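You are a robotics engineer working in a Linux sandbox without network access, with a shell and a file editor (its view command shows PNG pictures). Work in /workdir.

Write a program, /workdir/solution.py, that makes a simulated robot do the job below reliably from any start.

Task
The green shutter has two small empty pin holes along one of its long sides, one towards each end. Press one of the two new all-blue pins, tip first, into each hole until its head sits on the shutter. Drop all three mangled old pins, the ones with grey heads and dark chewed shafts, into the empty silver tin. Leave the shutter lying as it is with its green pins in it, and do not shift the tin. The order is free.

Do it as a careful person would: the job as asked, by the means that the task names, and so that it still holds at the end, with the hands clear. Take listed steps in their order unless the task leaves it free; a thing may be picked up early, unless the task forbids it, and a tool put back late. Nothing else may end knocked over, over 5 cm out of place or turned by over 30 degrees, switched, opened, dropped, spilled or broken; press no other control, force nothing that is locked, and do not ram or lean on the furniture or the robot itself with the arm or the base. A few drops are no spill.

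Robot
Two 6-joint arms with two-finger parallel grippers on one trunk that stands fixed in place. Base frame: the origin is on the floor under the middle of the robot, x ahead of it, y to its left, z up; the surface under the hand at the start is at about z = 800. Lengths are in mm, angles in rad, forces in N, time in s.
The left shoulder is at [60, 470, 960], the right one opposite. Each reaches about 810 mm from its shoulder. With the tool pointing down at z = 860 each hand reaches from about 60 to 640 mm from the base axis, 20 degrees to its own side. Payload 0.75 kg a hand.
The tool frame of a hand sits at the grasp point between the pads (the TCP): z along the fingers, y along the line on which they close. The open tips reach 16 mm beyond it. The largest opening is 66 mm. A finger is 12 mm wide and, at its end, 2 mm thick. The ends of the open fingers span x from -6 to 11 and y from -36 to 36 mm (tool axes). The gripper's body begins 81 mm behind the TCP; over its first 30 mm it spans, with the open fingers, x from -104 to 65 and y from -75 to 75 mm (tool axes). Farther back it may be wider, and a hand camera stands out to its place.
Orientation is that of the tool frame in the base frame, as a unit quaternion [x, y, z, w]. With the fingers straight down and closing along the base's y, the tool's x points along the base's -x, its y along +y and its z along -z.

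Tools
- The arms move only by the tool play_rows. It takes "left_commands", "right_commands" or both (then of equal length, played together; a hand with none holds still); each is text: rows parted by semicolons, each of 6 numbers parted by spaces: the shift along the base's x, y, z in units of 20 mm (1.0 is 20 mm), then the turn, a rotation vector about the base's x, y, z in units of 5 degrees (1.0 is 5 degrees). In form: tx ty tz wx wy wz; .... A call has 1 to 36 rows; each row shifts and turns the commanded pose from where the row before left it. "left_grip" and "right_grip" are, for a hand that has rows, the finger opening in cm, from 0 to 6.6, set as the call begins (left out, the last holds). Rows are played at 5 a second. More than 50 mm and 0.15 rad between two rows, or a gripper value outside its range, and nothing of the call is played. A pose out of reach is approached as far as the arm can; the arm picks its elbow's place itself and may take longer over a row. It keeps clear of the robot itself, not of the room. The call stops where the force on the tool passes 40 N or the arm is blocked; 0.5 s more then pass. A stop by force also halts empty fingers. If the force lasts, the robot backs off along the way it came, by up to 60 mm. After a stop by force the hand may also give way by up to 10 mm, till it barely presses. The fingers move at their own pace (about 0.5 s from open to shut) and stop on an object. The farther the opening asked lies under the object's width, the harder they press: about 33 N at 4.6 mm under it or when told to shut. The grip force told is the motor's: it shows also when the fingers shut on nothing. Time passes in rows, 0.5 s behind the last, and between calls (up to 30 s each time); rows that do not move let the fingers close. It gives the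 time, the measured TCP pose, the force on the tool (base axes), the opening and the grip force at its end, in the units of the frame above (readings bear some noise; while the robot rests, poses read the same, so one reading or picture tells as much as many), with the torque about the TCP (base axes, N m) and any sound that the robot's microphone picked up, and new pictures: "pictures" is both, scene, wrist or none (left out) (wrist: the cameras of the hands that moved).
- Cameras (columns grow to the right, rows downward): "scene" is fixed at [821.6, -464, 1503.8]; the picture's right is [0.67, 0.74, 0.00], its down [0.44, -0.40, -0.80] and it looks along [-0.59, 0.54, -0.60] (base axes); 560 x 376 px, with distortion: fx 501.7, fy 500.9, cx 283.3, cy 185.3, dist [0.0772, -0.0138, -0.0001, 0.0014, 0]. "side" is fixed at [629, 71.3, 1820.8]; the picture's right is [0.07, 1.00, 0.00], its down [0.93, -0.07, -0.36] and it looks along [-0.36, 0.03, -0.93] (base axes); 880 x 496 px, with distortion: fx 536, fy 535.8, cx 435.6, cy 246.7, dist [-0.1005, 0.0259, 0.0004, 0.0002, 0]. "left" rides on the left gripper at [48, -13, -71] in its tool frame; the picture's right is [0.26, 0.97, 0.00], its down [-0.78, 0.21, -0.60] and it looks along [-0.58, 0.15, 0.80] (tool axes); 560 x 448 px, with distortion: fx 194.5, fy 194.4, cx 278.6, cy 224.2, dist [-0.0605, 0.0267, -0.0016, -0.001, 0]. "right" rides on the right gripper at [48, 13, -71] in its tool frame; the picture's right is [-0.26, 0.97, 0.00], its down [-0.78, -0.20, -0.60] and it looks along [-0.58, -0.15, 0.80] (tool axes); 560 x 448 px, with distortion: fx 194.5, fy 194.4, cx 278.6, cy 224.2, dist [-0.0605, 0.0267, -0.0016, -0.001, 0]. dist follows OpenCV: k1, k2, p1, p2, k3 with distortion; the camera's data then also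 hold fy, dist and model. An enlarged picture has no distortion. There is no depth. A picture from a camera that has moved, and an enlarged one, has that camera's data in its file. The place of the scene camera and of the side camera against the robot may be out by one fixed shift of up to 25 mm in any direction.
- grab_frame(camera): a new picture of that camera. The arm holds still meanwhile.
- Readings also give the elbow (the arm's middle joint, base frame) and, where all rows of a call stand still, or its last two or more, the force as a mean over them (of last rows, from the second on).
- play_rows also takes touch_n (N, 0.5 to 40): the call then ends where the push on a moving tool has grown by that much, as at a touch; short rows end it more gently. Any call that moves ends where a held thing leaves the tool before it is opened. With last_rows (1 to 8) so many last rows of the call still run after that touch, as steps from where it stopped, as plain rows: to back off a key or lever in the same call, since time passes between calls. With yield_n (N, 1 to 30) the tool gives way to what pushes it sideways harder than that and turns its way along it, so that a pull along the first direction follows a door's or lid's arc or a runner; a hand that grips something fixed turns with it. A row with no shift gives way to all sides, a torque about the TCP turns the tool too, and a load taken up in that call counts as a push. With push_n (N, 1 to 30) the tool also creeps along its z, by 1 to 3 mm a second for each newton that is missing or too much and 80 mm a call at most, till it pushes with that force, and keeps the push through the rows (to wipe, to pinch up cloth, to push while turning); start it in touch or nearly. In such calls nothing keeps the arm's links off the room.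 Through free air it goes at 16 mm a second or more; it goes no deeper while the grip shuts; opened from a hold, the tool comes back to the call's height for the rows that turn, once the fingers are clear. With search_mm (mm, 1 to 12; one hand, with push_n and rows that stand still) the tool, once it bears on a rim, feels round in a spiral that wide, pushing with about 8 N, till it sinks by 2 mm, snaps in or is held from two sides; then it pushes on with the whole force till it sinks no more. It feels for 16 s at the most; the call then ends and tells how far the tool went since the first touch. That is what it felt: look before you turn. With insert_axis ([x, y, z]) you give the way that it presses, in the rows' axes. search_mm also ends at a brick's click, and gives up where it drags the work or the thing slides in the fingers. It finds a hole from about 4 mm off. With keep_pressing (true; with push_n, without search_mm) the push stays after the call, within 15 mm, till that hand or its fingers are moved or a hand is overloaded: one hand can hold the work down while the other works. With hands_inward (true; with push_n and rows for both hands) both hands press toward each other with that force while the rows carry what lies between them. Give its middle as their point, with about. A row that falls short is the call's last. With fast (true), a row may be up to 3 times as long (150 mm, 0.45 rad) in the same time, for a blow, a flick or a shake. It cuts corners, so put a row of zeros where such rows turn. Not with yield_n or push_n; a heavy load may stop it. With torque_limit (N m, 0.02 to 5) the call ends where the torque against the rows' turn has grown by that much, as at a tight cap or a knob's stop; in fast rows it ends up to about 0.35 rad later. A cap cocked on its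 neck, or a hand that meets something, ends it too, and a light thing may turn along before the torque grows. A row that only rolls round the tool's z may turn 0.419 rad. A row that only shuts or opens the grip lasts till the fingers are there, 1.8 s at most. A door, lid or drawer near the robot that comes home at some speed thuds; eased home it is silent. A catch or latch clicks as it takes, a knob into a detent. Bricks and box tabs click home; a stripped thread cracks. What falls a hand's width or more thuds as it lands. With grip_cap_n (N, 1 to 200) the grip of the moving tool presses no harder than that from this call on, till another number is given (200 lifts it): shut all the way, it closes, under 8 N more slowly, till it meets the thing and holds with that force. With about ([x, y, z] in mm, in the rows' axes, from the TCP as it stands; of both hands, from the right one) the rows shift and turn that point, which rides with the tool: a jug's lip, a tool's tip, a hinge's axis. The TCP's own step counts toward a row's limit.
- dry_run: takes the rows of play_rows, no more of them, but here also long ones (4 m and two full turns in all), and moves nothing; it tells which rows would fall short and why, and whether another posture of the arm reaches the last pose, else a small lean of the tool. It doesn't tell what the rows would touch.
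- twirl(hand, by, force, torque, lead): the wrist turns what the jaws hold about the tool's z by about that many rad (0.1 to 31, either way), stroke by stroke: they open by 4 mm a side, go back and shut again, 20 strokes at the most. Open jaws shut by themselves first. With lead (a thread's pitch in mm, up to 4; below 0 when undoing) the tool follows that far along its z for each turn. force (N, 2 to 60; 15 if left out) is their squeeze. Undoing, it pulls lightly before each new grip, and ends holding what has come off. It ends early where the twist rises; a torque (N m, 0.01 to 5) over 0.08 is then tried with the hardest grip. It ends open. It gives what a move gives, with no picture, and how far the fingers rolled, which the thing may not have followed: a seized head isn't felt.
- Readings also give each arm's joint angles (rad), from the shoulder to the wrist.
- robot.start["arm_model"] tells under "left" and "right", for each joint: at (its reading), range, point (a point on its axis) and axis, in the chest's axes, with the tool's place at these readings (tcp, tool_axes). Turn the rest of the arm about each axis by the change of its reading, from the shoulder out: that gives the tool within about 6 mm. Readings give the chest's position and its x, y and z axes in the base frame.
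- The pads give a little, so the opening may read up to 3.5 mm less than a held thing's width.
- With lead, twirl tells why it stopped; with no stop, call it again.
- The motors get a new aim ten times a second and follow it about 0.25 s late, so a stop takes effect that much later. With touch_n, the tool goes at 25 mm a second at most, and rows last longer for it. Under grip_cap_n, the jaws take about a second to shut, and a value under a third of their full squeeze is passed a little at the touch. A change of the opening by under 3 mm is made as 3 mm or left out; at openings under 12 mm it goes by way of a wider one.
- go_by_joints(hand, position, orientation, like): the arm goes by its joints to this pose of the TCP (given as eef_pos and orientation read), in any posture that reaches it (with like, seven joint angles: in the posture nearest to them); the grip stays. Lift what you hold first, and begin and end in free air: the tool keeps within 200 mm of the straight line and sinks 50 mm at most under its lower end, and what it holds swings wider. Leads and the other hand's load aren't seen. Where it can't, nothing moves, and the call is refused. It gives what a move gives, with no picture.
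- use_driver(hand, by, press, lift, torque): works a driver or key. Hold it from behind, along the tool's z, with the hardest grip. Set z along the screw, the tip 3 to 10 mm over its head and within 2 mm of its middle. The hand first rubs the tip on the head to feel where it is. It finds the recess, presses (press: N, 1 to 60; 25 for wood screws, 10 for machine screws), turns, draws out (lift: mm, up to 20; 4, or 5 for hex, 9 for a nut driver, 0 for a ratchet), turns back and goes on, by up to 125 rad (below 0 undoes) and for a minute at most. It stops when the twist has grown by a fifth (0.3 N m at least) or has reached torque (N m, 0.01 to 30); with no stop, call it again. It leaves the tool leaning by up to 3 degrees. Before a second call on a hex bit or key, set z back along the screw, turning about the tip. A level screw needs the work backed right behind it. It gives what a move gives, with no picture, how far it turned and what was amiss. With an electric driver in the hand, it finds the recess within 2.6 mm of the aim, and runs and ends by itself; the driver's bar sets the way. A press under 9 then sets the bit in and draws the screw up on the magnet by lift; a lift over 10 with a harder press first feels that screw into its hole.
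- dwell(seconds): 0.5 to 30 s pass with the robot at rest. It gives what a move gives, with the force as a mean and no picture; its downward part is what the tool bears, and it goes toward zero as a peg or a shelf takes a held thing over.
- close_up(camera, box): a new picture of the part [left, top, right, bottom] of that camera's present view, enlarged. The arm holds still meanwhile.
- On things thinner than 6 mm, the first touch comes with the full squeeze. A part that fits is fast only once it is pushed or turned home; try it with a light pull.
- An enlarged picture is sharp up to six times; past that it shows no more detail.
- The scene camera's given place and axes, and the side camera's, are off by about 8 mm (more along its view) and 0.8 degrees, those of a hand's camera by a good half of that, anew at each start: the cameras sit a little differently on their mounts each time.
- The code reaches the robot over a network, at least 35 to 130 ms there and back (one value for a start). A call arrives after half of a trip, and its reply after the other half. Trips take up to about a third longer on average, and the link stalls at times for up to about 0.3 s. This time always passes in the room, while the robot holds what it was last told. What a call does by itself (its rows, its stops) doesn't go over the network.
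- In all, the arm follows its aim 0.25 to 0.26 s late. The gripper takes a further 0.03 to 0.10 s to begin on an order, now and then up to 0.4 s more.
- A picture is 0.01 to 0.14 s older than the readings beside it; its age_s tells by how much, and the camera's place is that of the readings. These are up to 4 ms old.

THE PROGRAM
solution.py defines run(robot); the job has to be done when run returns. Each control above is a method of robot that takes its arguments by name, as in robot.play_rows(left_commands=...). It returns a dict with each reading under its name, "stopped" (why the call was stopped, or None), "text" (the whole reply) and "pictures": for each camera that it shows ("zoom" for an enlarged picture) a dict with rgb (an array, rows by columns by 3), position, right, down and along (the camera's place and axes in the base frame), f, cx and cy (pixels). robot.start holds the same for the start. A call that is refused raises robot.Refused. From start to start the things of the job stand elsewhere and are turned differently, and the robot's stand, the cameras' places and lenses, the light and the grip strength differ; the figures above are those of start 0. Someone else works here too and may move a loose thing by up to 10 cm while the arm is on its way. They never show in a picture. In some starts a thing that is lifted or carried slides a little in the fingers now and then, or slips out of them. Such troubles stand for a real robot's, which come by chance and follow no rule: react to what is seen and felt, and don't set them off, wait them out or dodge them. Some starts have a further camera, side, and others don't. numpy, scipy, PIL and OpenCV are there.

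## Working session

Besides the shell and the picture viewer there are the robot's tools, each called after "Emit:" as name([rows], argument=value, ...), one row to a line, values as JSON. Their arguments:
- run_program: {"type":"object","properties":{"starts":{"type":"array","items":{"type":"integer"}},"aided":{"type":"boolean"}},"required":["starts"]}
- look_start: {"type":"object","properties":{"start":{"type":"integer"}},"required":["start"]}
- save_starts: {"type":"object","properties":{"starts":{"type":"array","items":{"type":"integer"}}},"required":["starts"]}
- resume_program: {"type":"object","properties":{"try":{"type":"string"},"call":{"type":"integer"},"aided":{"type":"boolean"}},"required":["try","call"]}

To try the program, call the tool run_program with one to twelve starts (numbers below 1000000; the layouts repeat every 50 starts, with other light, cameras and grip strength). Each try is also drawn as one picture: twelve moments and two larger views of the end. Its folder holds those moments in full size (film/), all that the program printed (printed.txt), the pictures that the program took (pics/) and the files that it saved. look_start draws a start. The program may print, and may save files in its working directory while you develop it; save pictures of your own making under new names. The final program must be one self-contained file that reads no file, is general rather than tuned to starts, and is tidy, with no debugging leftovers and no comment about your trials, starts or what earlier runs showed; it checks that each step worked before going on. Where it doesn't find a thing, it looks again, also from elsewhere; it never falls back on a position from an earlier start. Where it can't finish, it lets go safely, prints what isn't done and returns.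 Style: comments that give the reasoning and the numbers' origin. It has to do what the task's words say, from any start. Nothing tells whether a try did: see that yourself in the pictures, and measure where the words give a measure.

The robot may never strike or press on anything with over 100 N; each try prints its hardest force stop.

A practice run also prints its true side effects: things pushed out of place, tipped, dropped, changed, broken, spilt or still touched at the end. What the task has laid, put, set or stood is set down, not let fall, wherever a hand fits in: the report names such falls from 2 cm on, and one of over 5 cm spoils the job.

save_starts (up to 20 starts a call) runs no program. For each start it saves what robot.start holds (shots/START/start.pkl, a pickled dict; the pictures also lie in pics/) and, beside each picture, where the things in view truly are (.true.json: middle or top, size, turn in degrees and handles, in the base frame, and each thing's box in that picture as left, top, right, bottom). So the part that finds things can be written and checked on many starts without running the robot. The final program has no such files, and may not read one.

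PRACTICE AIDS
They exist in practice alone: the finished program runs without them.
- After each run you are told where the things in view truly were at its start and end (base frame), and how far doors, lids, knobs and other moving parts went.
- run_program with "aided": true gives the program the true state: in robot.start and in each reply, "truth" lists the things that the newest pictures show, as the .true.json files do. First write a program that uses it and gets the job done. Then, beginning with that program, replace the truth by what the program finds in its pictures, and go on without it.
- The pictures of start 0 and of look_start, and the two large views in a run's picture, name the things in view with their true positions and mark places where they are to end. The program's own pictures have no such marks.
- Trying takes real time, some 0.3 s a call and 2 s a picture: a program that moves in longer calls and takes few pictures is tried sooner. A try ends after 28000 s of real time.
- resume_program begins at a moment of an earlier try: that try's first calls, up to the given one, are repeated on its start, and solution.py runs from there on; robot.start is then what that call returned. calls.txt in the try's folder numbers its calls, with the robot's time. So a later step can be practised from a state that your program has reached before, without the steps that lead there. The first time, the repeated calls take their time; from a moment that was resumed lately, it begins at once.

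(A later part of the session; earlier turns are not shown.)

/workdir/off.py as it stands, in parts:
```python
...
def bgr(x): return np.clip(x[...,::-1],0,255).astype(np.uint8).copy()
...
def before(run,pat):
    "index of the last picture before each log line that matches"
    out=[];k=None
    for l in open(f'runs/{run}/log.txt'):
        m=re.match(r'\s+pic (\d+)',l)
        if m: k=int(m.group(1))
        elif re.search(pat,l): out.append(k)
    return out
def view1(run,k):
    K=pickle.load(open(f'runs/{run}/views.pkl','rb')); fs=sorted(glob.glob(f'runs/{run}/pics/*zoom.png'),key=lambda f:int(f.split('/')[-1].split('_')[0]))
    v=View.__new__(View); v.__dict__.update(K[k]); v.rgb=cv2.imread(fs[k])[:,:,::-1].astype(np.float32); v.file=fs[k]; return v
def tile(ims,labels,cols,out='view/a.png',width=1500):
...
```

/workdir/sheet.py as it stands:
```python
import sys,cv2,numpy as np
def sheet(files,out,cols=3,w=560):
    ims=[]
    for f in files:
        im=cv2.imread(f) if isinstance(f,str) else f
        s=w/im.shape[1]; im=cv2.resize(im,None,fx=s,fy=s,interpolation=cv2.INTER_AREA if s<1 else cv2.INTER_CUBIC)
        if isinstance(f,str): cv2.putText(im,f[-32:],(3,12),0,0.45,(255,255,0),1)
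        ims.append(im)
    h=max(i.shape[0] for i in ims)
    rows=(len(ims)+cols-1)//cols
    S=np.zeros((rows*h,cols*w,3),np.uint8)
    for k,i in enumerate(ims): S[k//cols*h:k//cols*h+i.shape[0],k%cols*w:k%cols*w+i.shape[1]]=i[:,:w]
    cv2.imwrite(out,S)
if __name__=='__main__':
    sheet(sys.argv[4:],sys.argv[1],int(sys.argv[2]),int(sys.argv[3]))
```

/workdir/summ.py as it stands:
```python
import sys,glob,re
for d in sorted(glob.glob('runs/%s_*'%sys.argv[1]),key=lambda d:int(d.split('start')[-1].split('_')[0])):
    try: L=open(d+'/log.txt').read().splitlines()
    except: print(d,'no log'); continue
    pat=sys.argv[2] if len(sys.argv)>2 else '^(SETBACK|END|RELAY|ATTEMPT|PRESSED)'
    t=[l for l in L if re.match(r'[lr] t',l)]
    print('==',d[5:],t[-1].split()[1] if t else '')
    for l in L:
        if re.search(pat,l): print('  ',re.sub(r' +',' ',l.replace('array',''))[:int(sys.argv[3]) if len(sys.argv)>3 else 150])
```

Emit:
run_program(starts=[3,10,5,9])

```text
start 3: the program ran to its end; ended at 1574 s after 1381 calls; force stops 0; side effects: none; picture: runs/022_start3/film.png
truly, at the start (base frame, mm): green shutter middle [600.0, 100.0, 876.0], turned 0.0 degrees; mangled pin middle [311.0, -6.0, 806.0], turned 0.0 degrees; scrap tin middle [319.0, 152.0, 837.0], turned -1.0 degrees; mangled pin middle [309.0, 334.0, 806.0], turned 0.0 degrees; mangled pin middle [310.0, -106.0, 806.0], turned 1.0 degrees; new shutter pin middle [310.0, -294.0, 807.0], turned 1.0 degrees; new shutter pin middle [310.0, 494.0, 807.0], turned -179.0 degrees
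truly, at the end (base frame, mm): green shutter middle [589.0, 100.0, 876.0], turned -1.0 degrees; mangled pin middle [311.0, -6.0, 806.0], turned 0.0 degrees; scrap tin middle [319.0, 152.0, 837.0], turned -1.0 degrees; mangled pin middle [309.0, 334.0, 806.0], turned 0.0 degrees; mangled pin middle [310.0, -106.0, 806.0], turned 1.0 degrees; new shutter pin middle [421.0, -451.0, 927.0], turned -21.0 degrees; new shutter pin middle [447.0, 659.0, 927.0], turned -118.0 degrees; pine batten middle [600.0, -400.0, 832.0], turned -90.0 degrees; old shutter pin middle [744.0, -449.0, 855.0], turned -1.0 degrees; pine batten middle [601.0, 600.0, 832.0], turned -90.0 degrees
truly, parts that move: top oak drawer slides from 0 (shut) to 396 (open) mm: 0 at the start, 0 to 0 on the way, 0 at the end; second oak drawer slides from 0 (shut) to 396 (open) mm: 0 at the start, 0 to 0 on the way, 0 at the end; left cupboard door turns from 0 (shut) to 100 (open) degrees: 0 at the start, 0 to 0 on the way, 0 at the end

start 10: the program ran to its end; ended at 1896 s after 1692 calls; force stops 0; side effects: none; picture: runs/022_start10/film.png
truly, at the start (base frame, mm): green shutter middle [600.0, 150.0, 876.0], turned 0.0 degrees; mangled pin middle [311.0, 44.0, 806.0], turned 0.0 degrees; scrap tin middle [327.0, 219.0, 837.0], turned 8.0 degrees; mangled pin middle [309.0, 384.0, 806.0], turned 0.0 degrees; mangled pin middle [310.0, -56.0, 806.0], turned 1.0 degrees; new shutter pin middle [310.0, -244.0, 807.0], turned 1.0 degrees; new shutter pin middle [310.0, 544.0, 807.0], turned -179.0 degrees
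truly, at the end (base frame, mm): green shutter middle [589.0, 150.0, 876.0], turned -1.0 degrees; mangled pin middle [311.0, 44.0, 806.0], turned 0.0 degrees; scrap tin middle [327.0, 219.0, 837.0], turned 8.0 degrees; mangled pin middle [309.0, 384.0, 806.0], turned 0.0 degrees; mangled pin middle [310.0, -56.0, 806.0], turned 1.0 degrees; new shutter pin middle [427.0, -398.0, 927.0], turned -71.0 degrees; new shutter pin middle [439.0, 706.0, 927.0], turned -111.0 degrees; pine batten middle [600.0, -350.0, 832.0], turned -90.0 degrees; old shutter pin middle [748.0, -398.0, 855.0], turned -1.0 degrees; pine batten middle [600.0, 650.0, 832.0], turned -90.0 degrees
truly, parts that move: top oak drawer slides from 0 (shut) to 396 (open) mm: 0 at the start, 0 to 0 on the way, 0 at the end; second oak drawer slides from 0 (shut) to 396 (open) mm: 0 at the start, 0 to 0 on the way, 0 at the end; left cupboard door turns from 0 (shut) to 100 (open) degrees: 0 at the start, 0 to 0 on the way, 0 at the end

start 5: the program ran to its end; ended at 1598 s after 1408 calls; force stops 0; side effects: none; picture: runs/022_start5/film.png
truly, at the start (base frame, mm): green shutter middle [600.0, 150.0, 876.0], turned 0.0 degrees; mangled pin middle [311.0, 44.0, 806.0], turned 0.0 degrees; scrap tin middle [335.0, 249.0, 837.0], turned -102.0 degrees; mangled pin middle [309.0, 384.0, 806.0], turned 0.0 degrees; mangled pin middle [310.0, -56.0, 806.0], turned 1.0 degrees; new shutter pin middle [310.0, -244.0, 807.0], turned 1.0 degrees; new shutter pin middle [310.0, 544.0, 807.0], turned -179.0 degrees
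truly, at the end (base frame, mm): green shutter middle [584.0, 148.0, 876.0], turned -1.0 degrees; mangled pin middle [311.0, 44.0, 806.0], turned 0.0 degrees; scrap tin middle [335.0, 249.0, 837.0], turned -102.0 degrees; mangled pin middle [309.0, 384.0, 806.0], turned 0.0 degrees; mangled pin middle [310.0, -56.0, 806.0], turned 1.0 degrees; new shutter pin middle [423.0, -402.0, 927.0], turned -63.0 degrees; new shutter pin middle [441.0, 707.0, 927.0], turned -113.0 degrees; pine batten middle [600.0, -350.0, 832.0], turned -90.0 degrees; old shutter pin middle [739.0, -401.0, 855.0], turned -1.0 degrees; pine batten middle [600.0, 650.0, 832.0], turned -90.0 degrees
truly, parts that move: top oak drawer slides from 0 (shut) to 396 (open) mm: 0 at the start, 0 to 0 on the way, 0 at the end; second oak drawer slides from 0 (shut) to 396 (open) mm: 0 at the start, 0 to 0 on the way, 0 at the end; left cupboard door turns from 0 (shut) to 100 (open) degrees: 0 at the start, 0 to 0 on the way, 0 at the end

start 9: the program ran to its end; ended at 1983 s after 1808 calls; force stops 0; side effects: none; picture: runs/022_start9/film.png
truly, at the start (base frame, mm): green shutter middle [600.0, 100.0, 876.0], turned 0.0 degrees; mangled pin middle [311.0, -6.0, 806.0], turned 0.0 degrees; scrap tin middle [316.0, 196.0, 837.0], turned 158.0 degrees; mangled pin middle [309.0, 334.0, 806.0], turned 0.0 degrees; mangled pin middle [310.0, -106.0, 806.0], turned 1.0 degrees; new shutter pin middle [310.0, 494.0, 807.0], turned -179.0 degrees; new shutter pin middle [310.0, -294.0, 807.0], turned 1.0 degrees; pine batten middle [600.0, 600.0, 832.0], turned -90.0 degrees
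truly, at the end (base frame, mm): green shutter middle [590.0, 100.0, 876.0], turned -1.0 degrees; mangled pin middle [311.0, -6.0, 806.0], turned 0.0 degrees; scrap tin middle [316.0, 196.0, 837.0], turned 158.0 degrees; mangled pin middle [309.0, 334.0, 806.0], turned 0.0 degrees; mangled pin middle [310.0, -106.0, 806.0], turned 1.0 degrees; new shutter pin middle [422.0, -450.0, 927.0], turned -27.0 degrees; new shutter pin middle [443.0, 660.0, 927.0], turned -115.0 degrees; pine batten middle [600.0, -400.0, 832.0], turned -90.0 degrees; top oak drawer middle [502.0, -421.0, 702.0], slid to 0.0 (shut 0.0, open 396.0); old shutter pin middle [748.0, -448.0, 855.0], turned -1.0 degrees; pine batten middle [600.0, 600.0, 832.0], turned -90.0 degrees
truly, parts that move: top oak drawer slides from 0 (shut) to 396 (open) mm: 0 at the start, 0 to 0 on the way, 0 at the end; second oak drawer slides from 0 (shut) to 396 (open) mm: 0 at the start, 0 to 0 on the way, 0 at the end; left cupboard door turns from 0 (shut) to 100 (open) degrees: 0 at the start, 0 to 0 on the way, 0 at the end
```

```bash
cd /workdir; python3 summ.py 022 '^(SETBACK)' 100; cat runs/022_*/log.txt | grep ^ATTEMPT | sed 's/ATTEMPT //; s/  */ /g; s/\[ /[/g; s/ end.*//' | sort -k2,2 -s | cut -c1-120
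```

```text
== 022_start3 t1574.3
== 022_start5 t1597.6
== 022_start9 t1982.8
== 022_start10 t1895.9
left A -- miss -0.14 down [-2.3 0.3 -0. ] swept [-1. -0.1 -0.3] back -2.5 up [-1. 0.4 0.2]
left A -- miss -0.80 down [-2.7 -0.2 0.1] swept [-1.9 -0.3 0.3] back -3.4 up [-2. -0.3 0.2]
left A OK miss -0.88 down [-2.4 -0.4 0. ] swept [0.3 -0.5 -2.5] back -1.2 up [1. -1.1 -8.6]
right A OK miss -0.76 down [-3.2 0. 0.3] swept [-0.5 -0.9 -0.7] back -2.3 up [3.1 -3.4 -8.4]
right A OK miss -0.48 down [-1.1 -0.2 -0.7] swept [-0.6 -0.1 -0.7] back -2.3 up [2.5 -3.8 -13.3]
right A -- miss 0.37 down [-3.2 1. 0.2] swept [-2.9 0.9 0. ] back -4.2 up [-3. 0.8 -0.1]
left A -- miss 0.36 down [-2. 0.8 0.3] swept [-1.7 0.6 0.4] back -3.0 up [-1. 0.5 0.2]
left A -- miss -0.17 down [-1.5 0.1 -0.1] swept [-0.6 -0. 0.1] back -2.1 up [-0.7 0.6 0.3]
left A OK miss -0.84 down [-1.8 -0.5 -0. ] swept [-0.7 -0.5 -0.2] back -2.3 up [1. -0.9 -8.6]
right A OK miss -0.68 down [-1.9 -0.3 0. ] swept [0.4 -1.3 -3.2] back -1.5 up [3.7 -3.5 -10.9]
right A OK miss -0.47 down [-1.6 -0.1 -0. ] swept [-0.4 -0.5 -0.3] back -2.2 up [3.2 -2.4 -8.6]
right A OK miss -0.19 down [-1. 0. 0.1] swept [0.7 -1.1 -2.7] back -1.3 up [2.3 -2. -7.5]
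left A -- miss 0.07 down [-2.4 0.6 -0.2] swept [-1.5 0.6 0.1] back -2.7 up [-1.7 0.8 -0.1]
left A OK miss -0.77 down [-2.2 -0.3 0. ] swept [0.5 -0.7 -3.2] back -1.3 up [1.1 -1.3 -10.2]
left A OK miss 0.38 down [-2.6 1. 0. ] swept [0.5 0.5 -2.8] back -1.1 up [1. 0.1 -9.1]
right A OK miss -0.64 down [-2.3 -0.1 -0.1] swept [-0.8 -0.4 -0.6] back -2.5 up [2.7 -3.3 -10. ]
right A OK miss -0.43 down [-1.2 -0.1 -0.4] swept [-1. 0.3 -0.6] back -2.8 up [2.3 -2.7 -11.2]
right A -- miss -0.28 down [-3.1 0.4 0.3] swept [-2.1 -0. -0.1] back -3.5 up [-1.4 0. 0. ]
left A -- miss -0.80 down [-2. -0.4 -0.3] swept [-1.2 -0.3 -0.6] back -2.6 up [-1.6 0.2 -0.1]
left A OK miss -0.87 down [-2.3 -0.4 -0.7] swept [-0.2 -1. -3.4] back -1.8 up [0.7 -0.7 -8.2]
left A -- miss -0.07 down [-2.3 0.4 -0.1] swept [-0.9 0. -0.3] back -2.3 up [-1.2 0.8 -0.2]
right A -- miss -0.22 down [-3.2 0.3 0.2] swept [-1.9 -0. -0.3] back -3.5 up [-2.3 0. -0.3]
right A OK miss -0.64 down [-1.1 -0.4 0. ] swept [-0.9 -0.2 0.2] back -2.8 up [1.8 -2.7 -9.3]
right A OK miss -0.08 down [-2.5 0.3 0.3] swept [-0.4 0. -0.6] back -2.4 up [1.3 -2.4 -7.8]
left B OK miss -0.00 down [-4.1 0.9 0.2] swept [0.3 0.3 -1.4] back -1.7 up [-0.2 0.1 -7.7]
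left B OK miss 0.17 down [-2.3 0.7 0.2] swept [0.5 -0.6 -1.3] back -0.9 up [0.3 -0.8 -7.6]
left B OK miss 0.10 down [-1.8 0.5 0.2] swept [-0.1 0.2 -0. ] back -1.4 up [0.3 -0.4 -8.1]
right B OK miss -0.68 down [-1.7 -0.3 -0.2] swept [0.7 -2.6 -0.8] back -1.3 up [1.8 -3. -3.6]
right B -- miss -0.51 down [-3.4 0.3 0.2] swept [-1.9 -1.1 -0.2] back -3.7 up [-2.6 -1. -0.5]
right B OK miss -0.63 down [-2.1 -0.2 0.4] swept [0.7 -1.6 -0.8] back -1.1 up [1. -2.2 -6.7]
left B -- miss 0.15 down [-1.6 0.6 0.2] swept [1.3 0.8 -0.6] back -0.5 up [0.9 2.5 -0.7]
left B OK miss -0.20 down [-2.3 0.3 0.2] swept [0.3 -0.9 -0.4] back -1.6 up [1. -1.1 -6.3]
left B OK miss 0.05 down [-2.4 0.5 0.4] swept [0.3 -1. -0.4] back -1.4 up [0.8 -1.4 -6.3]
right B OK miss -0.60 down [-2.9 0.1 0.4] swept [1.3 -1.3 -2.2] back -0.8 up [2.8 -2.4 -8.8]
right B OK miss 0.22 down [-2.7 0.8 0.4] swept [0.1 -0.5 -1.1] back -1.9 up [2.1 -1.7 -8. ]
right B OK miss 0.36 down [-2.6 1. 0.5] swept [-0.4 0.6 0.1] back -2.3 up [1.1 -0.5 -7.6]
left B OK miss -0.76 down [-1.9 -0.4 0.4] swept [0.8 -1.2 -0.6] back -1.1 up [0.5 -1.4 -6.3]
left B OK miss -0.76 down [-3.3 -0.1 0.1] swept [0.3 -0.7 -1.8] back -1.6 up [0.7 -0.6 -7. ]
left B OK miss -0.19 down [-2.6 0.4 -0. ] swept [0.6 -0.5 -1.1] back -1.1 up [0.7 -0.7 -6.4]
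right B OK miss -0.24 down [-1.5 0.1 0.2] swept [0.1 -1.1 -0.1] back -1.6 up [0.5 -1.8 -2.8]
right B -- miss 0.07 down [-1.5 0.4 0. ] swept [-0.8 0.6 -0.1] back -2.4 up [-1.3 0.4 0.4]
right B OK miss 0.34 down [-1.1 0.6 -0.4] swept [-0.2 -0.2 -2.2] back -2.0 up [1.7 -2.2 -10.1]
left B OK miss -0.62 down [-1.5 -0.3 -0.3] swept [0.2 -0.3 -1.4] back -1.6 up [0.5 -0.4 -7.6]
left B OK miss 1.07 down [-2. 1.5 0.7] swept [0.2 -0.8 -1.3] back -1.6 up [0.6 -0.5 -6.4]
left B OK miss 0.10 down [-2.9 0.7 0.3] swept [0.4 -0.4 -0.8] back -1.1 up [0.6 -0.1 -6.3]
right B OK miss 0.28 down [-0.3 0.3 -0.3] swept [0.5 -0.1 -1.3] back -1.3 up [-0.3 -0.6 -7.7]
right B OK miss -0.26 down [-3.4 0.3 0.5] swept [1.6 -0.2 -1.9] back -0.5 up [1.4 -0.5 -7.3]
right B OK miss -0.22 down [-1. -0.1 0.5] swept [1. -1.2 -1.4] back -1.1 up [1.3 -1.1 -5.3]
left C OK miss -0.91 down [-1.7 -0.5 0.5] swept [1. -0.9 0. ] back -0.6 up [1. -1.4 -4.9]
left C OK miss -0.66 down [-0.3 -0.6 -0.5] swept [0.7 -0.9 -0.1] back -1.1 up [0.3 -1.3 -5.7]
left C OK miss -0.51 down [-1.5 -0.2 0.5] swept [0.2 -1. -1.4] back -1.5 up [-0.6 -1.1 -7.4]
right C OK miss 0.39 down [-0.3 0.5 -1.3] swept [0.1 0.1 -1.8] back -1.5 up [0.7 -1.4 -7.2]
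right C OK miss 0.27 down [-2.1 0.7 0.2] swept [1.1 -1.2 -1.3] back -0.8 up [1. -3. -8.7]
right C OK miss -0.52 down [-0.1 -0.5 -0.9] swept [0.7 -0.6 -1.5] back -1.1 up [0.2 -2.1 -7.2]
left C -- miss -0.21 down [-0.5 -0.1 0.2] swept [0.1 -0.1 0.2] back -1.7 up [-0.9 0. -0.6]
left C -- miss 0.31 down [-0.7 0.4 1. ] swept [-0.5 -0.4 1. ] back -2.1 up [-0.4 -0.2 0.5]
left C OK miss -0.08 down [-0.9 0.1 -0.1] swept [0.1 -0.3 -0.3] back -1.7 up [0.9 -0.6 -6.4]
right C OK miss -0.94 down [0.3 -1. -0.1] swept [0.2 -1. -1.4] back -1.6 up [2.1 -2.2 -8.5]
right C OK miss 0.34 down [-0.8 0.5 0.1] swept [0.4 -0.6 -1.4] back -1.6 up [1.8 -1.2 -8.7]
right C OK miss -0.44 down [-0.5 -0.3 -0.1] swept [0.9 -1.3 -0.8] back -0.8 up [1.7 -2.9 -7.2]
left C OK miss 0.27 down [-1.3 0.6 0. ] swept [-0.6 0.2 -0.3] back -1.9 up [0.2 -0.4 -8.8]
left C OK miss 0.35 down [-0.8 0.5 0.3] swept [0.5 -0.4 -0.4] back -1.1 up [0.2 -0.4 -6.7]
left C OK miss 0.11 down [-0.9 0.3 -0.5] swept [-0.2 -0. -0.9] back -1.7 up [-0.4 0. -7.6]
right C OK miss -0.81 down [-0.8 -0.6 -0.4] swept [-0.1 -1.3 -1.8] back -1.8 up [2.2 -3.4 -11.5]
right C OK miss -0.26 down [-0.5 -0.2 -1. ] swept [-0.4 -0.5 -2.3] back -2.1 up [1.2 -2.4 -11.6]
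right C OK miss -0.56 down [-0.1 -0.5 -0.6] swept [-0. -0.5 -2.3] back -1.5 up [2. -2.2 -10.1]
left C OK miss 0.10 down [-1.2 0.4 0.2] swept [0.5 -0.8 -0.8] back -1.1 up [0.8 -0.9 -6.5]
left C OK miss -0.53 down [-1.3 -0.3 -0.3] swept [0.1 -0.7 -1.2] back -1.6 up [0.3 -0.1 -5.7]
left C OK miss -0.63 down [0. -0.6 -0.7] swept [0.1 -1. -1.5] back -1.4 up [0.2 -0.7 -8.1]
right C OK miss -1.66 down [-0.9 -1.5 0.2] swept [0.5 -1.6 -0.3] back -1.2 up [0.6 -3. -7.2]
right C OK miss 0.59 down [-1. 0.8 -0.4] swept [0.9 -0.3 -2.5] back -1.1 up [0.8 -0.5 -8.2]
right C OK miss -0.77 down [-2.1 -0.5 0.3] swept [2.2 -1.1 -1.3] back 0.2 up [1.8 -2.1 -6.4]
left D OK miss -0.93 down [-3.6 -0.2 0.3] swept [-0.1 -0.6 -2.7] back -2.1 up [0. -0.7 -10.9]
left D OK miss -0.49 down [-2.4 0. 0.1] swept [0.3 -0.4 -2.7] back -1.6 up [0.5 -0.5 -10.3]
left D -- miss 0.40 down [-1.7 0.7 0.3] swept [-0.8 0.5 -0.4] back -2.3 up [-1.5 0.6 -0.3]
right D OK miss -0.60 down [-0.8 -0.4 -0.8] swept [-0.2 -0.7 -3.1] back -2.3 up [-0.3 -1.9 -10.1]
right D -- miss -0.70 down [-2.5 -0.2 0.4] swept [-0.9 -1.5 -0.4] back -2.5 up [-2. -1.2 -0.4]
right D OK miss 0.20 down [-0.7 0.3 -2. ] swept [0.8 -1.1 -4.6] back -1.3 up [1.5 -2.1 -12.2]
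left D -- miss -0.21 down [-2.6 0.4 0.2] swept [-1.2 -0.1 -0. ] back -2.8 up [-1.2 0.2 0.1]
left D OK miss -0.66 down [-0.9 -0.5 0. ] swept [-0.2 -1. -2.5] back -2.0 up [0.5 -1.1 -10.3]
left D OK miss -0.52 down [-1.2 -0.3 -0.2] swept [0.2 -0.9 -0.9] back -1.4 up [0.9 -1.1 -8.6]
right D OK miss -0.65 down [-0. -0.6 -0. ] swept [0.9 -1. -1.4] back -1.0 up [2.2 -1.5 -9.1]
right D OK miss -0.85 down [-2.5 -0.3 0.3] swept [0.3 -1.1 -4. ] back -1.9 up [3.1 -2.7 -13. ]
right D -- miss 0.37 down [-2. 0.8 0.3] swept [-0.8 0.8 0.1] back -2.8 up [-1.5 2.4 0.3]
left D OK miss -0.42 down [-1.2 -0.1 0.2] swept [-0.1 -0.5 -1.9] back -1.8 up [0.1 -0.4 -9.2]
left D OK miss -0.17 down [-1.6 0.2 -0.2] swept [-0.1 -0.7 -2.3] back -1.8 up [0.3 -0.7 -9.7]
left D OK miss -0.88 down [-1.6 -0.5 0.2] swept [0.1 -0.6 -1.6] back -1.6 up [0.1 -0.7 -8.3]
right D OK miss -0.93 down [-1.6 -0.5 -0.2] swept [-0.5 -0.8 -3.7] back -2.4 up [2. -2.8 -11.9]
right D OK miss -0.28 down [-2. 0.2 -0. ] swept [-0.1 -0.6 -1.7] back -2.0 up [2.2 -2.9 -10.4]
right D OK miss -0.43 down [-0.9 -0.2 -0.6] swept [-0.3 -0.6 -4.2] back -2.4 up [3. -3.7 -13.1]
left D OK miss -0.66 down [-2.1 -0.2 0.1] swept [0.1 -1. -2.5] back -1.8 up [0.5 -0.7 -9.1]
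left D OK miss -0.63 down [-1.1 -0.4 0.3] swept [0.2 -0.9 -1.1] back -1.4 up [0.3 -0.5 -8.2]
left D OK miss 0.23 down [-1.4 0.5 -0.1] swept [-0.4 0.7 -0.2] back -2.0 up [0.7 0.2 -10. ]
right D OK miss -0.20 down [-2.4 0.2 0.1] swept [1.7 -0.5 -2.8] back -0.4 up [2.5 -1.5 -11.1]
right D -- miss -0.45 down [-2.4 -0.1 0.4] swept [-1.7 0.1 0.5] back -3.6 up [-3. 1.1 0.2]
right D OK miss 0.01 down [-0.2 0. -1. ] swept [0.1 -0.3 -3.6] back -1.8 up [0.1 -0.4 -9.7]
```

```bash
cd /workdir && for s in 3 7; do echo == $s; grep -E -A14 '^   drop' runs/021_start$s/log.txt | grep -v 'pic ' | sed 's/  */ /g' | cut -c1-140 | head -42; done
```

```text
== 3
 drop 49.02732929515861 [-3.7 8. 12.4] [ 3.2 -7. -6.4]
l t87.5 n36 is [291.3 239.9 967.4] lag [ 2.1 -2.6 2.7] [ 0.1 -1.5 0.5] F [ 8. -0.8 -2.3] gap 5.6 
l t89.1 n5 is [290.7 237.9 969.8] lag [ 2.2 -3.5 3.2] [ 0. -1.8 0.3] F [ 6.6 -0.1 -2.8] gap 5.6 
 tin [338.4 146.7 874. ] 0.60 [332.7 156.7 882.2]
l t91.6 n9 is [326.5 164.8 958.4] lag [ 4.8 -3.6 -0.6] [ 0.3 -1. 0.6] F [-9. 9.8 0.8] gap 5.6 
l t92.5 n2 is [332.5 162.9 954.8] lag [ 1.3 -1.9 -5.7] [ 0.7 -0.4 0.8] F [0.7 3.1 5.5] gap 5.6 
l t93.5 n2 is [330.2 163.9 950.5] lag [ 0.2 -1.1 -6.6] [0.7 0. 0.6] F [2.7 0.3 4.4] gap 5.6 
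l t95.7 n8 is [329.2 164.8 893.7] lag [ 0. -1.2 -5.7] [ 0.5 -0.1 0.6] F [ 0.9 -2.3 5.5] gap 5.6 
l t97.3 n4 is [328.9 165.2 892.7] lag [ 0.3 -1.6 -4.7] [ 0.4 -0.1 0.6] F [-0.9 -1.6 4.2] gap 25.7 
l t99.5 n8 is [325.9 167.7 937.4] lag [ 3.3 -4.1 10.6] [-0.8 -1.9 0.6] F [-1.5 -0.7 -9.5] gap 25.7 
l t106.0 n27 is [ 256.9 578.9 1063.3] lag [ 3.1 1.1 -3.3] [1.1 0.3 0.1] F [-8.2 -4.6 -9.2] gap 25.7 
PIN [308.4 8.7 807. ] False right 1 20.0 0.0
r t112.6 n30 is [295.1 -63.5 915. ] lag [ 3.2 6.5 -4.3] [1.6 0.7 0.2] F [ -9.8 -14.9 -0.6] gap 66.0 
--
 drop 63.92764277795001 [-2.9 -6.8 -1.2] [ 2.6 5.9 -7.7]
r t149.0 n36 is [319.4 94.8 991.7] lag [ 1.8 3.7 -2.1] [ 0. -1.2 -0.5] F [ -8.5 -16.1 -2.5] gap 5.6 
r t150.2 n3 is [319.4 95.5 992. ] lag [ 1.8 3.8 -1.4] [ 0.2 -1.4 -0.5] F [-10.5 -21.9 -5.7] gap 5.6 
 tin [324.7 152.7 874. ] 0.66 [323.5 147.2 883.7]
r t152.2 n7 is [320.4 139.6 941. ] lag [2. 4.7 0. ] [ 0.4 -1.2 -0.9] F [-11.7 -25.6 -3.1] gap 5.6 
r t153.2 n2 is [321.2 142.4 937. ] lag [1.3 2.7 0.5] [ 0. -0.9 -0.7] F [4.7 9.3 5.6] gap 5.6 
r t155.4 n8 is [320.1 140.9 889.3] lag [ 1.7 2.2 -6.3] [-0.5 -0.7 -0.9] F [1.8 5.2 5.8] gap 5.6 
r t156.4 n2 is [319.3 139. 880. ] lag [ 2.9 3.7 -3.8] [-0.4 -0.9 -0.7] F [ -5.9 -11.4 2.1] gap 5.6 
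r t157.9 n4 is [319.4 138.7 879.2] lag [ 2.8 4. -3. ] [-0.4 -1. -0.9] F [ -8.6 -17.1 1.7] gap 25.7 
r t160.1 n8 is [318.3 136.4 904.4] lag [ 3.9 6.3 31.8] [ 2.4 -2.3 -1. ] F [ -1.4 -2.4 -10.2] gap 25.7 
PIN [ 297.6 -108.7 807. ] False right 1 20.0 0.0
r t168.7 n36 is [ 290.8 -175.8 909.8] lag [1.4 1.6 0.9] [1.9 0.2 0. ] F [11. 11.3 -3.3] gap 25.7 
r t169.6 n2 is [ 290.4 -177.6 909.3] lag [1.8 2.7 1.4] [1.8 0.1 0.4] F [ 9.6 9.5 -3.9] gap 25.7 
--
 drop 63.92764277795001 [-2.9 -6.8 -1.2] [ 2.5 5.9 -7.7]
r t203.6 n36 is [311.2 83.5 993.2] lag [ 1.2 4.7 -2.2] [ 0. -1.1 -0.3] F [-10. -20.4 -4.9] gap 5.6 
r t204.7 n3 is [310.8 84.8 993.3] lag [ 1.6 5. -1.3] [ 0.1 -1.3 -0.4] F [ -8.6 -17.8 -2.8] gap 5.6 
 tin [325.5 148.2 874. ] 0.64 [323.9 142.5 883.9]
r t207.2 n8 is [322.4 135.3 942.6] lag [ 0.2 5.5 -1.2] [-0. -1.1 -0.7] F [-12.1 -25.5 -3.3] gap 5.6 
r t208.2 n2 is [321.3 138.5 942.2] lag [-0.1 2.7 -5.7] [-0.2 -0.9 -1. ] F [4.2 6.4 7.2] gap 5.6 
r t209.2 n2 is [320.8 136.2 933.6] lag [ 0.2 2.3 -1.6] [-0. -0.8 -0.8] F [4.9 8.8 6.1] gap 5.6 
r t211.3 n8 is [319.9 136.7 888.1] lag [ 1.3 1.3 -7. ] [-0.4 -1. -0.7] F [1.5 4.1 6. ] gap 5.6 
r t212.3 n2 is [320.4 135.8 881.9] lag [ 1.9 1.3 -6.2] [-0.3 -1. -0.4] F [-0.4 -0.3 3.9] gap 5.6 
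r t213.9 n4 is [320.1 135.1 879.6] lag [ 2.2 2. -3.9] [-0.2 -1.2 -0.4] F [1.1 4.3 5. ] gap 25.7 
r t216.0 n8 is [318.7 130.5 905.7] lag [ 3.6 6.6 30. ] [ 2.6 -2.2 -0.6] F [ -0.6 -1.7 -10.3] gap 25.7 
PIN [ 311.6 -296.7 807. ] True right 1 35.0 0.0
r t220.8 n21 is [ 318. -209.2 887.6] lag [2.9 2.7 2.6] [ 0.8 -2.2 0.9] F [10.3 16.5 -4.3] gap 25.7 
== 7
 drop 53.92764277795001 [-3. -6.8 8.8] [ 2.6 5.9 -7.7]
r t115.0 n36 is [299.7 34.9 966.6] lag [-0.1 5.1 15.7] [ 1.8 -1.8 -0.5] F [-0.9 -3.5 -6.8] gap 5.8 
r t116.4 n4 is [299.9 36.7 969. ] lag [-0.5 5. 15.3] [ 1.6 -2. -0.5] F [ 0.1 -1. -5.6] gap 5.8 
 tin [306.1 128.3 874. ] 0.51 [306.4 126.9 877.1]
r t119.0 n9 is [302.8 120.6 960.8] lag [0.1 4.5 0.4] [-0. -0.8 -0.5] F [ -8.6 -21.8 -4. ] gap 5.8 
r t120.2 n3 is [303.9 121.6 946.4] lag [-0.4 3.1 -5.1] [-0.3 -0.8 -1. ] F [2.5 3.7 5.9] gap 5.8 
r t121.2 n2 is [303.7 120.6 941.5] lag [-0.7 2.6 -5.7] [-0.2 -0.7 -0.8] F [2.3 4.1 5.7] gap 5.8 
r t123.4 n8 is [302.6 119.8 886.2] lag [ 0.1 2.9 -6. ] [-0.3 -0.7 -1. ] F [1.6 5. 6.1] gap 5.8 
r t125.9 n4 is [302.4 119.4 885.7] lag [ 0.3 3.3 -5.5] [-0.1 -0.8 -0.8] F [0.6 1.7 0.1] gap 25.7 
r t128.1 n8 is [302. 116.2 914. ] lag [ 0.7 6.5 26.2] [ 2.4 -1.9 -0.7] F [ 1.9 3.8 -6.9] gap 25.7 
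PIN [ 315.8 -160.3 807. ] False right 1 20.0 0.0
r t137.0 n36 is [ 302.4 -220.5 923.6] lag [ 0.4 1.5 -1.3] [ 1.6 0.1 -0.1] F [10.4 8.9 -2.5] gap 25.7 
r t138.2 n3 is [ 301.9 -224. 923.9] lag [ 0.9 2.3 -1.8] [ 1.4 -0.1 -0. ] F [ 8.9 6.9 -3.4] gap 25.7 
--
 drop 58.92764277795001 [-2.8 -6.8 3.8] [ 2.5 5.9 -7.7]
r t173.1 n36 is [293.6 47.4 987.3] lag [ 0.6 5.9 -2.1] [ 0.2 -1.3 -0.3] F [ -6.9 -16.9 -3.4] gap 5.8 
r t174.4 n4 is [293.3 51.1 988.6] lag [ 0.6 6. -1.2] [ 0.5 -0.9 -0.6] F [ -7.6 -15.7 -3. ] gap 5.8 
 tin [308.4 128.9 874. ] 0.66 [306.6 126.6 878.5]
r t176.8 n8 is [304.3 119.9 941.3] lag [ 0.1 5.8 -0.2] [ 0.4 -1. -0.6] F [ -8.5 -21.9 -1.8] gap 5.8 
r t177.8 n2 is [305.2 121.6 939.3] lag [-1.4 4. -2.2] [ 0.1 -1.1 -0.7] F [3.7 6.2 5. ] gap 5.8 
r t180.2 n9 is [303.1 119.9 886.6] lag [-0.7 3.8 -6.5] [-0.1 -1. -0.6] F [2.4 4.9 6.4] gap 5.8 
r t181.3 n2 is [303.4 119.4 880.5] lag [-0.3 4.1 -4.6] [-0.2 -1. -0.6] F [ 1.3 -1.1 4.3] gap 5.8 
r t183.3 n4 is [303.4 119.1 880.3] lag [-0.3 4.4 -4.4] [-0.1 -0.9 -0.6] F [-1.9 -5.2 -0.8] gap 25.7 
r t185.5 n8 is [301.9 116.3 911.2] lag [ 1.2 7.2 24.7] [ 2.4 -2. -0.9] F [-1.3 -1.6 -8.9] gap 25.7 
PIN [ 313. -346.4 807. ] True right 1 35.0 0.0
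r t190.5 n22 is [ 329.2 -259.8 904.5] lag [ 2. 1.4 -2.1] [ 0.1 -2. 0.8] F [ 8.2 10.6 -3.1] gap 25.7 
 pin [ 309. -346.4 808. ] -92 score 0.62 blue 1.27 ground 0.43
--
 drop 54.02732929515861 [-6.8 5.6 7.4] [ 5.9 -4.9 -6.4]
l t544.4 n36 is [247.3 189.5 977. ] lag [-0. -0.2 -0. ] [-0.3 -0.1 0.2] F [ 2.8 -13.9 -0.4] gap 5.5 
 tin [274.6 101.6 874. ] 0.70 [268.3 107.7 880.9]
 drop 56.6917842649663 [-5.7 5.8 3.1] [ 5. -5. -7.1]
l t546.0 n4 is [220.4 173.9 979.8] lag [ 1.5 -4.1 6.6] [-1. -0.4 0.3] F [ 3.1 1.5 -9.5] gap 5.5 
 tin [281.3 95.7 874. ] 0.57 [274.2 104. 884.3]
l t548.6 n9 is [266.2 110.8 954.7] lag [ 3.8 -5.1 -0.7] [-0.3 -0. 0.5] F [-6.9 11.7 0.5] gap 5.5 
l t549.8 n3 is [270.5 105.9 948.9] lag [ 1.8 -1.2 -7.2] [0.6 0.3 0.7] F [-0.9 -2.3 5.2] gap 5.5 
l t550.8 n2 is [269.1 109.9 940.7] lag [ 1.2 -1.3 -5.5] [1. 0.1 0.6] F [0.8 0.8 3.1] gap 5.5 
l t553.0 n8 is [268.2 108. 888.2] lag [ 1.5 0.5 -6.3] [ 0.7 -0.1 0.7] F [ 3. -2.5 5.2] gap 5.5 
l t554.4 n4 is [267.9 108.6 887.2] lag [ 1.8 -0.1 -5.3] [ 0.7 -0.2 0.5] F [ 0.7 -2.5 2.9] gap 25.7 
l t556.6 n8 is [265.8 113. 931.3] lag [ 3.9 -4.5 10.6] [-1.4 -0.9 0.5] F [ 1. 1.8 -9.5] gap 25.7 
PIN [319.7 429.9 807. ] True left 1 35.0 0.0
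l t562.6 n27 is [326. 341.6 904.5] lag [ 4.7 -2.3 -3.6] [ 0.5 -0.9 -0.3] F [-10.1 9. 0.2] gap 25.7 
```

```bash
cd /workdir && grep -E '^(SETBACK|HOLE|PIN|ROOM|RELAY|PRESSED|END|   fitted|   skew)' runs/021_start7/log.txt | sed 's/array//g; s/  */ /g' | cut -c1-200 | head -64; grep -B12 'SETBACK stopped' runs/021_start6/log.txt | sed 's/  */ /g' | cut -c1-150
```

```text
 skew [ 3.5 3.3 -0.1]
HOLE left [440.4 603.6 885.7]
 skew [-0.1 -0.7 -0. ]
HOLE right [ 437.4 -499. 886.2]
ROOM 0 [313.1 111.3 874. ] [(([ 313. , -346.4, 807. ]), -92, True), (([ 315.8, -160.3, 807. ]), 92, False), (([315.8, -60.3, 807. ]), 92, False), (([321.2, 444.8, 807. ]), 84, True), (([325.1, 258.3, 
PIN [325.1 258.3 807. ] False left -1 20.0 0.0
 fitted [324.7 285.5 796.3] 87.24902450550456
SETBACK pin has moved
PIN [315.8 -60.3 807. ] False right 1 20.0 0.0
 fitted [309.9 -61.6 801.3] 90.0277631780714
 fitted [310.4 -61. 803.9] 89.9548005860351
PIN [ 315.8 -160.3 807. ] False right 1 20.0 0.0
 fitted [ 308.7 -161.1 803.1] 90.60738579328431
 fitted [ 309.5 -160.2 805. ] 90.77721993170631
PIN [ 313. -346.4 807. ] True right 1 35.0 0.0
 fitted [ 310.7 -342. 809.7] -90.61706526821303
 fitted [ 310.6 -343. 807.9] -90.50842505677323
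 skew [-0.2 -0.1 0.1]
 skew [-0.2 0.2 0.2]
 skew [-0.1 -0.1 0.1]
PRESSED True [ 1.9 0.1 -2.8]
PIN [333.1 406.3 807. ] True left 1 35.0 -10.0
 fitted [320.9 432.4 819. ] 84.46412197699912
 fitted [317.7 431.4 816.7] 84.28540183532877
SETBACK hole not seen
PIN [324.7 285.5 796.3] False left -1 20.0 10.0
 fitted [321.8 287.4 797.3] 86.9519489942904
 fitted [314.5 286.3 798.6] 86.37286947009562
PIN [319.7 429.9 807. ] True left 1 35.0 0.0
 fitted [325.5 428.4 819. ] 92.07138134836406
 fitted [325.2 428.7 817.1] 92.10500617205774
SETBACK hole not seen
PIN [319.7 429.9 807. ] True left 1 31.0 0.0
 fitted [324.9 433.3 819.6] 91.91282663183229
 fitted [324.4 433. 817.5] 92.01009652133115
SETBACK hole not seen
 skew [ 3.3 3.3 -0.1]
HOLE left [443.3 603.6 887.5]
ROOM 1 [312.1 112. 874. ] [(([324.7, 437.5, 807. ]), 92, True), (([335.1, 402. , 807. ]), 96, True)]
PIN [335.1 402. 807. ] True left 1 35.0 -22.0
 fitted [325.9 424.7 819.1] 92.11909994959326
 fitted [322. 422.7 816.7] 91.99705608374077
SETBACK hole not seen
PIN [322.1 429.9 807. ] True left 1 31.0 0.0
 fitted [324.6 432.2 819.7] 90.65714587722086
 fitted [323.5 431.7 816.3] 90.13541636039928
SETBACK hole not seen
PIN [322.1 429.9 807. ] True left 1 31.0 0.0
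 fitted [326.5 429.3 819.8] 93.49386872735803
 fitted [326.1 429.3 817.6] 93.15942958094499
SETBACK hole not seen
 skew [ 3.3 3.4 -0.1]
HOLE left [443. 603.5 887.3]
ROOM 2 [312.9 101.9 874. ] [(([293.2, 457.3, 807. ]), 92, True), (([335.3, 427.9, 807. ]), 92, True)]
RELAY [335.3 427.9 807. ] ('left', -1, 20.0, np.float64(0.0), ([321.4, 349.9, 807. ]))
 fitted [322.5 452.5 806.7] 93.57563569045676
 fitted [314.5 451.2 805.1] 92.91794691235367
PIN [293.2 457.3 807. ] True left 1 31.0 0.0
SETBACK pin not there
PIN [321.4 349.9 807. ] True left 1 31.0 0.0
 fitted [329. 331.5 817.8] 89.85957854863032
 fitted [329.6 329.2 817.5] 89.98319083764343
SETBACK hole not seen
PIN [321.3 329.9 807. ] True left 1 31.0 0.0
l t4616.8 n3 is [309.3 539.1 828.7] lag [ 2.6 -3.1 -14.8] [ 1.1 -0.3 -0.5] F [ 2.9 -0.1 7.4] gap 6.7 
l t4618.1 n3 is [310. 539.3 826.5] lag [ 1.9 -3.3 -14.6] [ 1.2 -0.2 -0.4] F [ 3.4 -2.3 6.2] gap 6.7 
l t4619.3 n3 is [309.4 539.2 824.9] lag [ 2.5 -3.2 -15. ] [ 1.2 -0.2 -0.4] F [ 3. -0.8 7.3] gap 6.7 
l t4620.5 n3 is [309.6 539.2 822.8] lag [ 2.3 -3.2 -14.9] [ 1.2 -0.1 -0.3] F [ 4.1 -1.6 7.7] gap 6.7 
l t4621.8 n3 is [309.2 539.3 821.2] lag [ 2.7 -3.3 -15.3] [ 1.1 -0.2 -0.3] F [ 1.1 -1.9 6.9] gap 6.7 
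l t4623.0 n3 is [309.3 539.5 819.6] lag [ 2.6 -3.5 -15.7] [ 1.1 -0.2 -0.3] F [ 1.5 -1.7 7. ] gap 6.7 
l t4624.2 n3 is [309.2 539.5 817.2] lag [ 2.7 -3.5 -15.3] [ 1.2 -0.1 -0.4] F [ 4.3 -1.1 6.2] gap 6.7 
l t4625.4 n3 is [309.4 539.8 817. ] lag [ 2.5 -3.8 -17.1] [ 1.1 0.1 -0.6] F [ 2.9 -2.2 10.9] gap 6.7 
l t4626.7 n3 is [309.4 539.9 816. ] lag [ 2.5 -3.9 -18.1] [ 0.9 0.1 -0.5] F [-2.4 -3. 18.3] gap 6.7 
l t4627.9 n3 is [309.5 539.9 815.8] lag [ 2.4 -3.9 -19.9] [ 0.7 0.3 -0.6] F [-3.1 -3.8 26.1] gap 6.6 
l t4628.9 n2 is [309.4 539.9 816. ] lag [ 2.5 -3.9 -15.1] [ 0.7 -0. 0.1] F [-4.1 -0.6 10.4] gap 6.7 
l t4629.7 n4 is [305.3 540.3 816.4] lag [ 6.6 -4.3 -15.5] [ 0.5 -0.8 -0.6] F [-5.1 -2.5 11.1] gap 19.6 stopped in row 1 (left hand): the force on the 
SETBACK stopped in row 1 (left hand): the force on the tool passed its limit at 40 N (the readings are from after the stop); the commanded pose is now
```

```bash
cd /workdir && for s in 3 5 9 10; do grep -E '^   gauged' runs/022_start$s/log.txt | sed 's/ hole.*//; s/.*\[//; s/\]//' | awk '{printf "%s,%s,%s ", $1,$2,$3} END{print ""}'; done; cat runs/022_*/log.txt | grep -E '^LANDED.* C ' | awk '{print $2, $(NF-2), $NF}' | tr '\n' ';'; echo;  cat runs/022_*/log.txt | grep -c 'hole again None'; cat runs/022_*/log.txt | grep -c 'hole again'; python3 summ.py 022 '^   skew' | awk '/==/{print;n=0;next} {n++; if(n<=4||n==17||n==18) print}'
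```

```text
32.9,0.2,37.2 28.9,-1.7,42.5 33.6,0.7,37.4 33.1,0.2,36.7 33.,0.2,36.8 33.,0.2,36.4 33.2,0.3,36.2 33.3,0.2,36. 33.5,0.2,35.6 33.6,0.2,35.5 33.3,0.4,35.8 33.6,0.3,35.5 33.7,0.3,35.5 30.,0.3,37.5 30.,0.2,37.4 30.,0.4,37.2 29.7,0.2,37.6 29.8,0.3,37.5 30.,0.3,37.3 29.9,0.2,37.4 30.,0.3,37.3 29.9,0.3,37.3 29.9,0.3,37.3 29.9,0.3,37.3 29.9,0.3,37.3 30.8,0.,36.1 
33.6,0.1,38.8 33.8,-0.,38.4 33.8,0.1,38.3 33.7,0.1,38.4 33.8,0.2,38.3 33.9,0.,38.1 33.8,0.2,38.4 33.7,0.1,38.5 33.4,0.5,38.8 33.8,0.1,38.4 33.1,0.9,39.2 33.8,0.1,38.5 34.,0.1,38.2 31.2,0.6,40.2 31.2,0.6,40.3 31.1,0.5,40.2 31.1,0.5,40.2 31.,0.5,40.3 30.9,0.5,40.4 31.1,0.6,40.2 31.8,0.5,39.6 31.8,0.5,39.4 31.8,0.5,39.3 31.8,0.5,39.6 31.7,0.5,39.4 31.8,0.5,39.3 31.7,0.5,39.3 
34.3,0.2,37.5 33.8,0.1,37.8 33.8,0.2,37.8 33.9,0.1,37.6 33.7,0.2,37.8 33.8,0.2,37.6 33.9,0.1,37.6 33.9,0.1,37.5 33.9,0.3,37.7 34.,0.2,37.5 34.,0.2,37.5 34.,0.2,37.4 34.2,0.2,37.1 30.3,0.1,31.4 30.8,0.1,30.5 31.4,0.2,28.7 31.5,0.1,28.6 29.8,0.1,30.5 29.8,-0.1,29.9 29.5,-0.,30.3 29.8,0.,29.6 29.8,-0.,29.4 30.5,-0.1,27.7 30.4,0.,27.8 30.3,-0.1,28. 30.6,-0.1,27.1 30.9,0.,26.7 
32.2,0.2,36. 32.,0.3,36. 31.9,0.3,36.1 32.1,0.2,35.8 32.1,0.1,35.9 31.9,0.2,36. 32.2,0.1,35.8 32.1,0.1,35.9 32.1,0.1,35.8 32.1,0.1,35.8 32.1,0.1,35.7 32.1,0.1,35.7 32.1,0.2,35.8 29.5,-0.2,37.7 29.8,-0.2,37.5 29.8,-0.3,37.4 29.8,-0.3,37.3 30.1,-0.2,37. 30.1,-0.3,36.8 30.4,-0.,36.3 30.3,0.1,36.4 30.5,0.1,36. 30.8,0.1,35.5 30.6,0.1,35.5 30.7,0.1,35.6 30.7,0.1,35.4 
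left -0.91 0.35;left -0.66 0.35;left -0.51 0.91;right 0.39 -0.74;right -1.18 -1.00;right -1.13 -1.45;right 0.71 -1.86;right 0.27 -1.36;right -1.23 -0.47;right -0.52 -0.94;left -0.21 0.42;left 0.31 0.95;left -0.08 0.99;right -0.94 0.05;right 0.34 -0.19;right -0.44 0.19;left 0.27 -0.03;left 0.35 -0.04;left 0.11 0.41;right -0.81 0.87;right -0.26 0.08;right -0.56 0.94;left 0.10 0.04;left -1.61 1.36;left -1.44 0.70;left 0.69 0.13;left -0.53 0.63;left -1.13 0.71;left -1.33 0.30;left -0.63 -0.21;right -1.60 -0.11;right 0.27 -0.76;right 1.74 -0.47;right -1.66 0.28;right -2.63 0.06;right 0.62 -0.69;right -1.32 -0.22;right 0.59 -0.73;right -0.77 -0.89;
9
316
== 022_start3 t1574.3
    skew [-4.1 -0.8 0.1]
    skew [ 2. -2.1 -0. ]
    skew [-3.4 3.3 -1. ]
    skew [-3.7 3.3 -0.6]
    skew [-0.7 0.8 3.2]
    skew [-0.6 0.8 3.2]
== 022_start5 t1597.6
    skew [-0.6 0. 0. ]
    skew [ 2.7 -3.4 -0. ]
    skew [-0. -0.7 -0.6]
    skew [ 0. -0.9 -0.7]
    skew [ 4.4 3.6 -2. ]
    skew [ 4.7 3.2 -2.5]
== 022_start9 t1982.8
    skew [-0.7 0.6 0. ]
    skew [-1.1 1.5 0. ]
    skew [-0.5 -0.5 -0.2]
    skew [-0.4 -0.7 -0.3]
    skew [-3.4 -1.7 3. ]
    skew [-3.3 -1.8 2.9]
== 022_start10 t1895.9
    skew [ 0.7 0. -0. ]
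    skew [-1.9 -0.3 -0. ]
    skew [ 1.2 -1.5 -0.6]
    skew [ 1.2 -1.5 -0.6]
    skew [ 0.3 -1.2 -2.7]
    skew [ 0.4 -1.2 -2.8]
```

```bash
cd /workdir && grep -E '^   (gauge|tip|pic|hole again)|^ATT|^LAND' runs/022_start3/log.txt | head -34 | cut -c1-130; cat > t7.py <<'E'
from off import *
ims=[];L=[]
run='022_start3'
for k in before(run,'^   tip \[')[:4]:
    v=view1(run,k); ims.append(bgr(v.rgb)); L.append(f'{run} {k}')
tile(ims,L,4)
E
python3 t7.py
```

```text
   pic 0
   pic 1
   pic 2
   pic 3
   pic 4
   pic 5
   pic 6
   pic 7
   pic 8
   pic 9
   pic 10
   pic 11
   pic 12
   pic 13
   pic 14
   pic 15
   pic 16
   pic 17
   pic 18
   pic 19
   pic 20
   pic 21
   pic 22
   tip blue end 0.0 apex 2.7 1.0 noise 1.2 strength 24.2
   tip [33.  -0.  36.5]
   pic 23
   gauge [-9.2  0.4  2.4] (array([444.9, 646.1, 898.1]), array([0., 0., 1.]))
   pic 24
   tip blue end -2.5 apex 2.5 1.1 noise 1.8 strength 23.4
   tip [33.   0.2 36.5]
   gauged tip [32.9  0.2 37.2] hole [445.2 646.4 898.1] [-11.4   0.    8.2]
   pic 25
   hole again [ 0.2  0.4 -0.4]
   pic 26/workdir/t7.py:4: SyntaxWarning: invalid escape sequence '\['
  for k in before(run,'^   tip \[')[:4]:
```

```bash
cd /workdir && grep -E '^   (gauge|tip|hole again)|^ATT|^LAND' runs/022_start3/log.txt | sed -n 7,26p | cut -c1-150
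```

```text
   hole again [ 0.2  0.4 -0.4]
   hole again [-0.1 -0.9  0.3]
LANDED left A [-2.   0.8  0.3] miss 0.36 creep 0.90
ATTEMPT left A -- miss 0.36 down [-2.   0.8  0.3] swept [-1.7  0.6  0.4] back -3.0 up [-1.   0.5  0.2] end [-1.1  0.5  0.2]
   gauge [-10.3   1.9   0.4] (array([445.3, 646.2, 898.1]), array([ 0., -0.,  1.]))
   tip blue end -2.4 apex -0.4 -1.4 noise 1.5 strength 12.8
   tip [30.  -2.1 37. ]
   gauged tip [28.9 -1.7 42.5] hole [445.3 646.2 898.1] [-8.8  6.2  8. ]
   hole again [ 2.   2.4 -2.7]
   hole again None
LANDED left B [-1.6  0.6  0.2] miss 0.15 creep 0.20
ATTEMPT left B -- miss 0.15 down [-1.6  0.6  0.2] swept [ 1.3  0.8 -0.6] back -0.5 up [ 0.9  2.5 -0.7] end [ 0.4  2.9 -0.8]
   gauge [-11.3  -0.4   0.5] (array([445.3, 643.6, 896.1]), array([-0., -0.,  1.]))
   tip blue end 0.8 apex 2.7 1.6 noise 1.2 strength 4.6
   tip [32.7  1.3 43. ]
   gauged tip [33.6  0.7 37.4] hole [444.8 643.5 896.2] [-13.8  -7.4   6.3]
   hole again [-1.1 -2.1  1.3]
   hole again [-1.4 -0.9  0.4]
LANDED left C [-0.5 -0.1  0.2] miss -0.21 creep 0.42
ATTEMPT left C -- miss -0.21 down [-0.5 -0.1  0.2] swept [ 0.1 -0.1  0.2] back -1.7 up [-0.9  0.  -0.6] end [-1.   0.1 -0.7]
```

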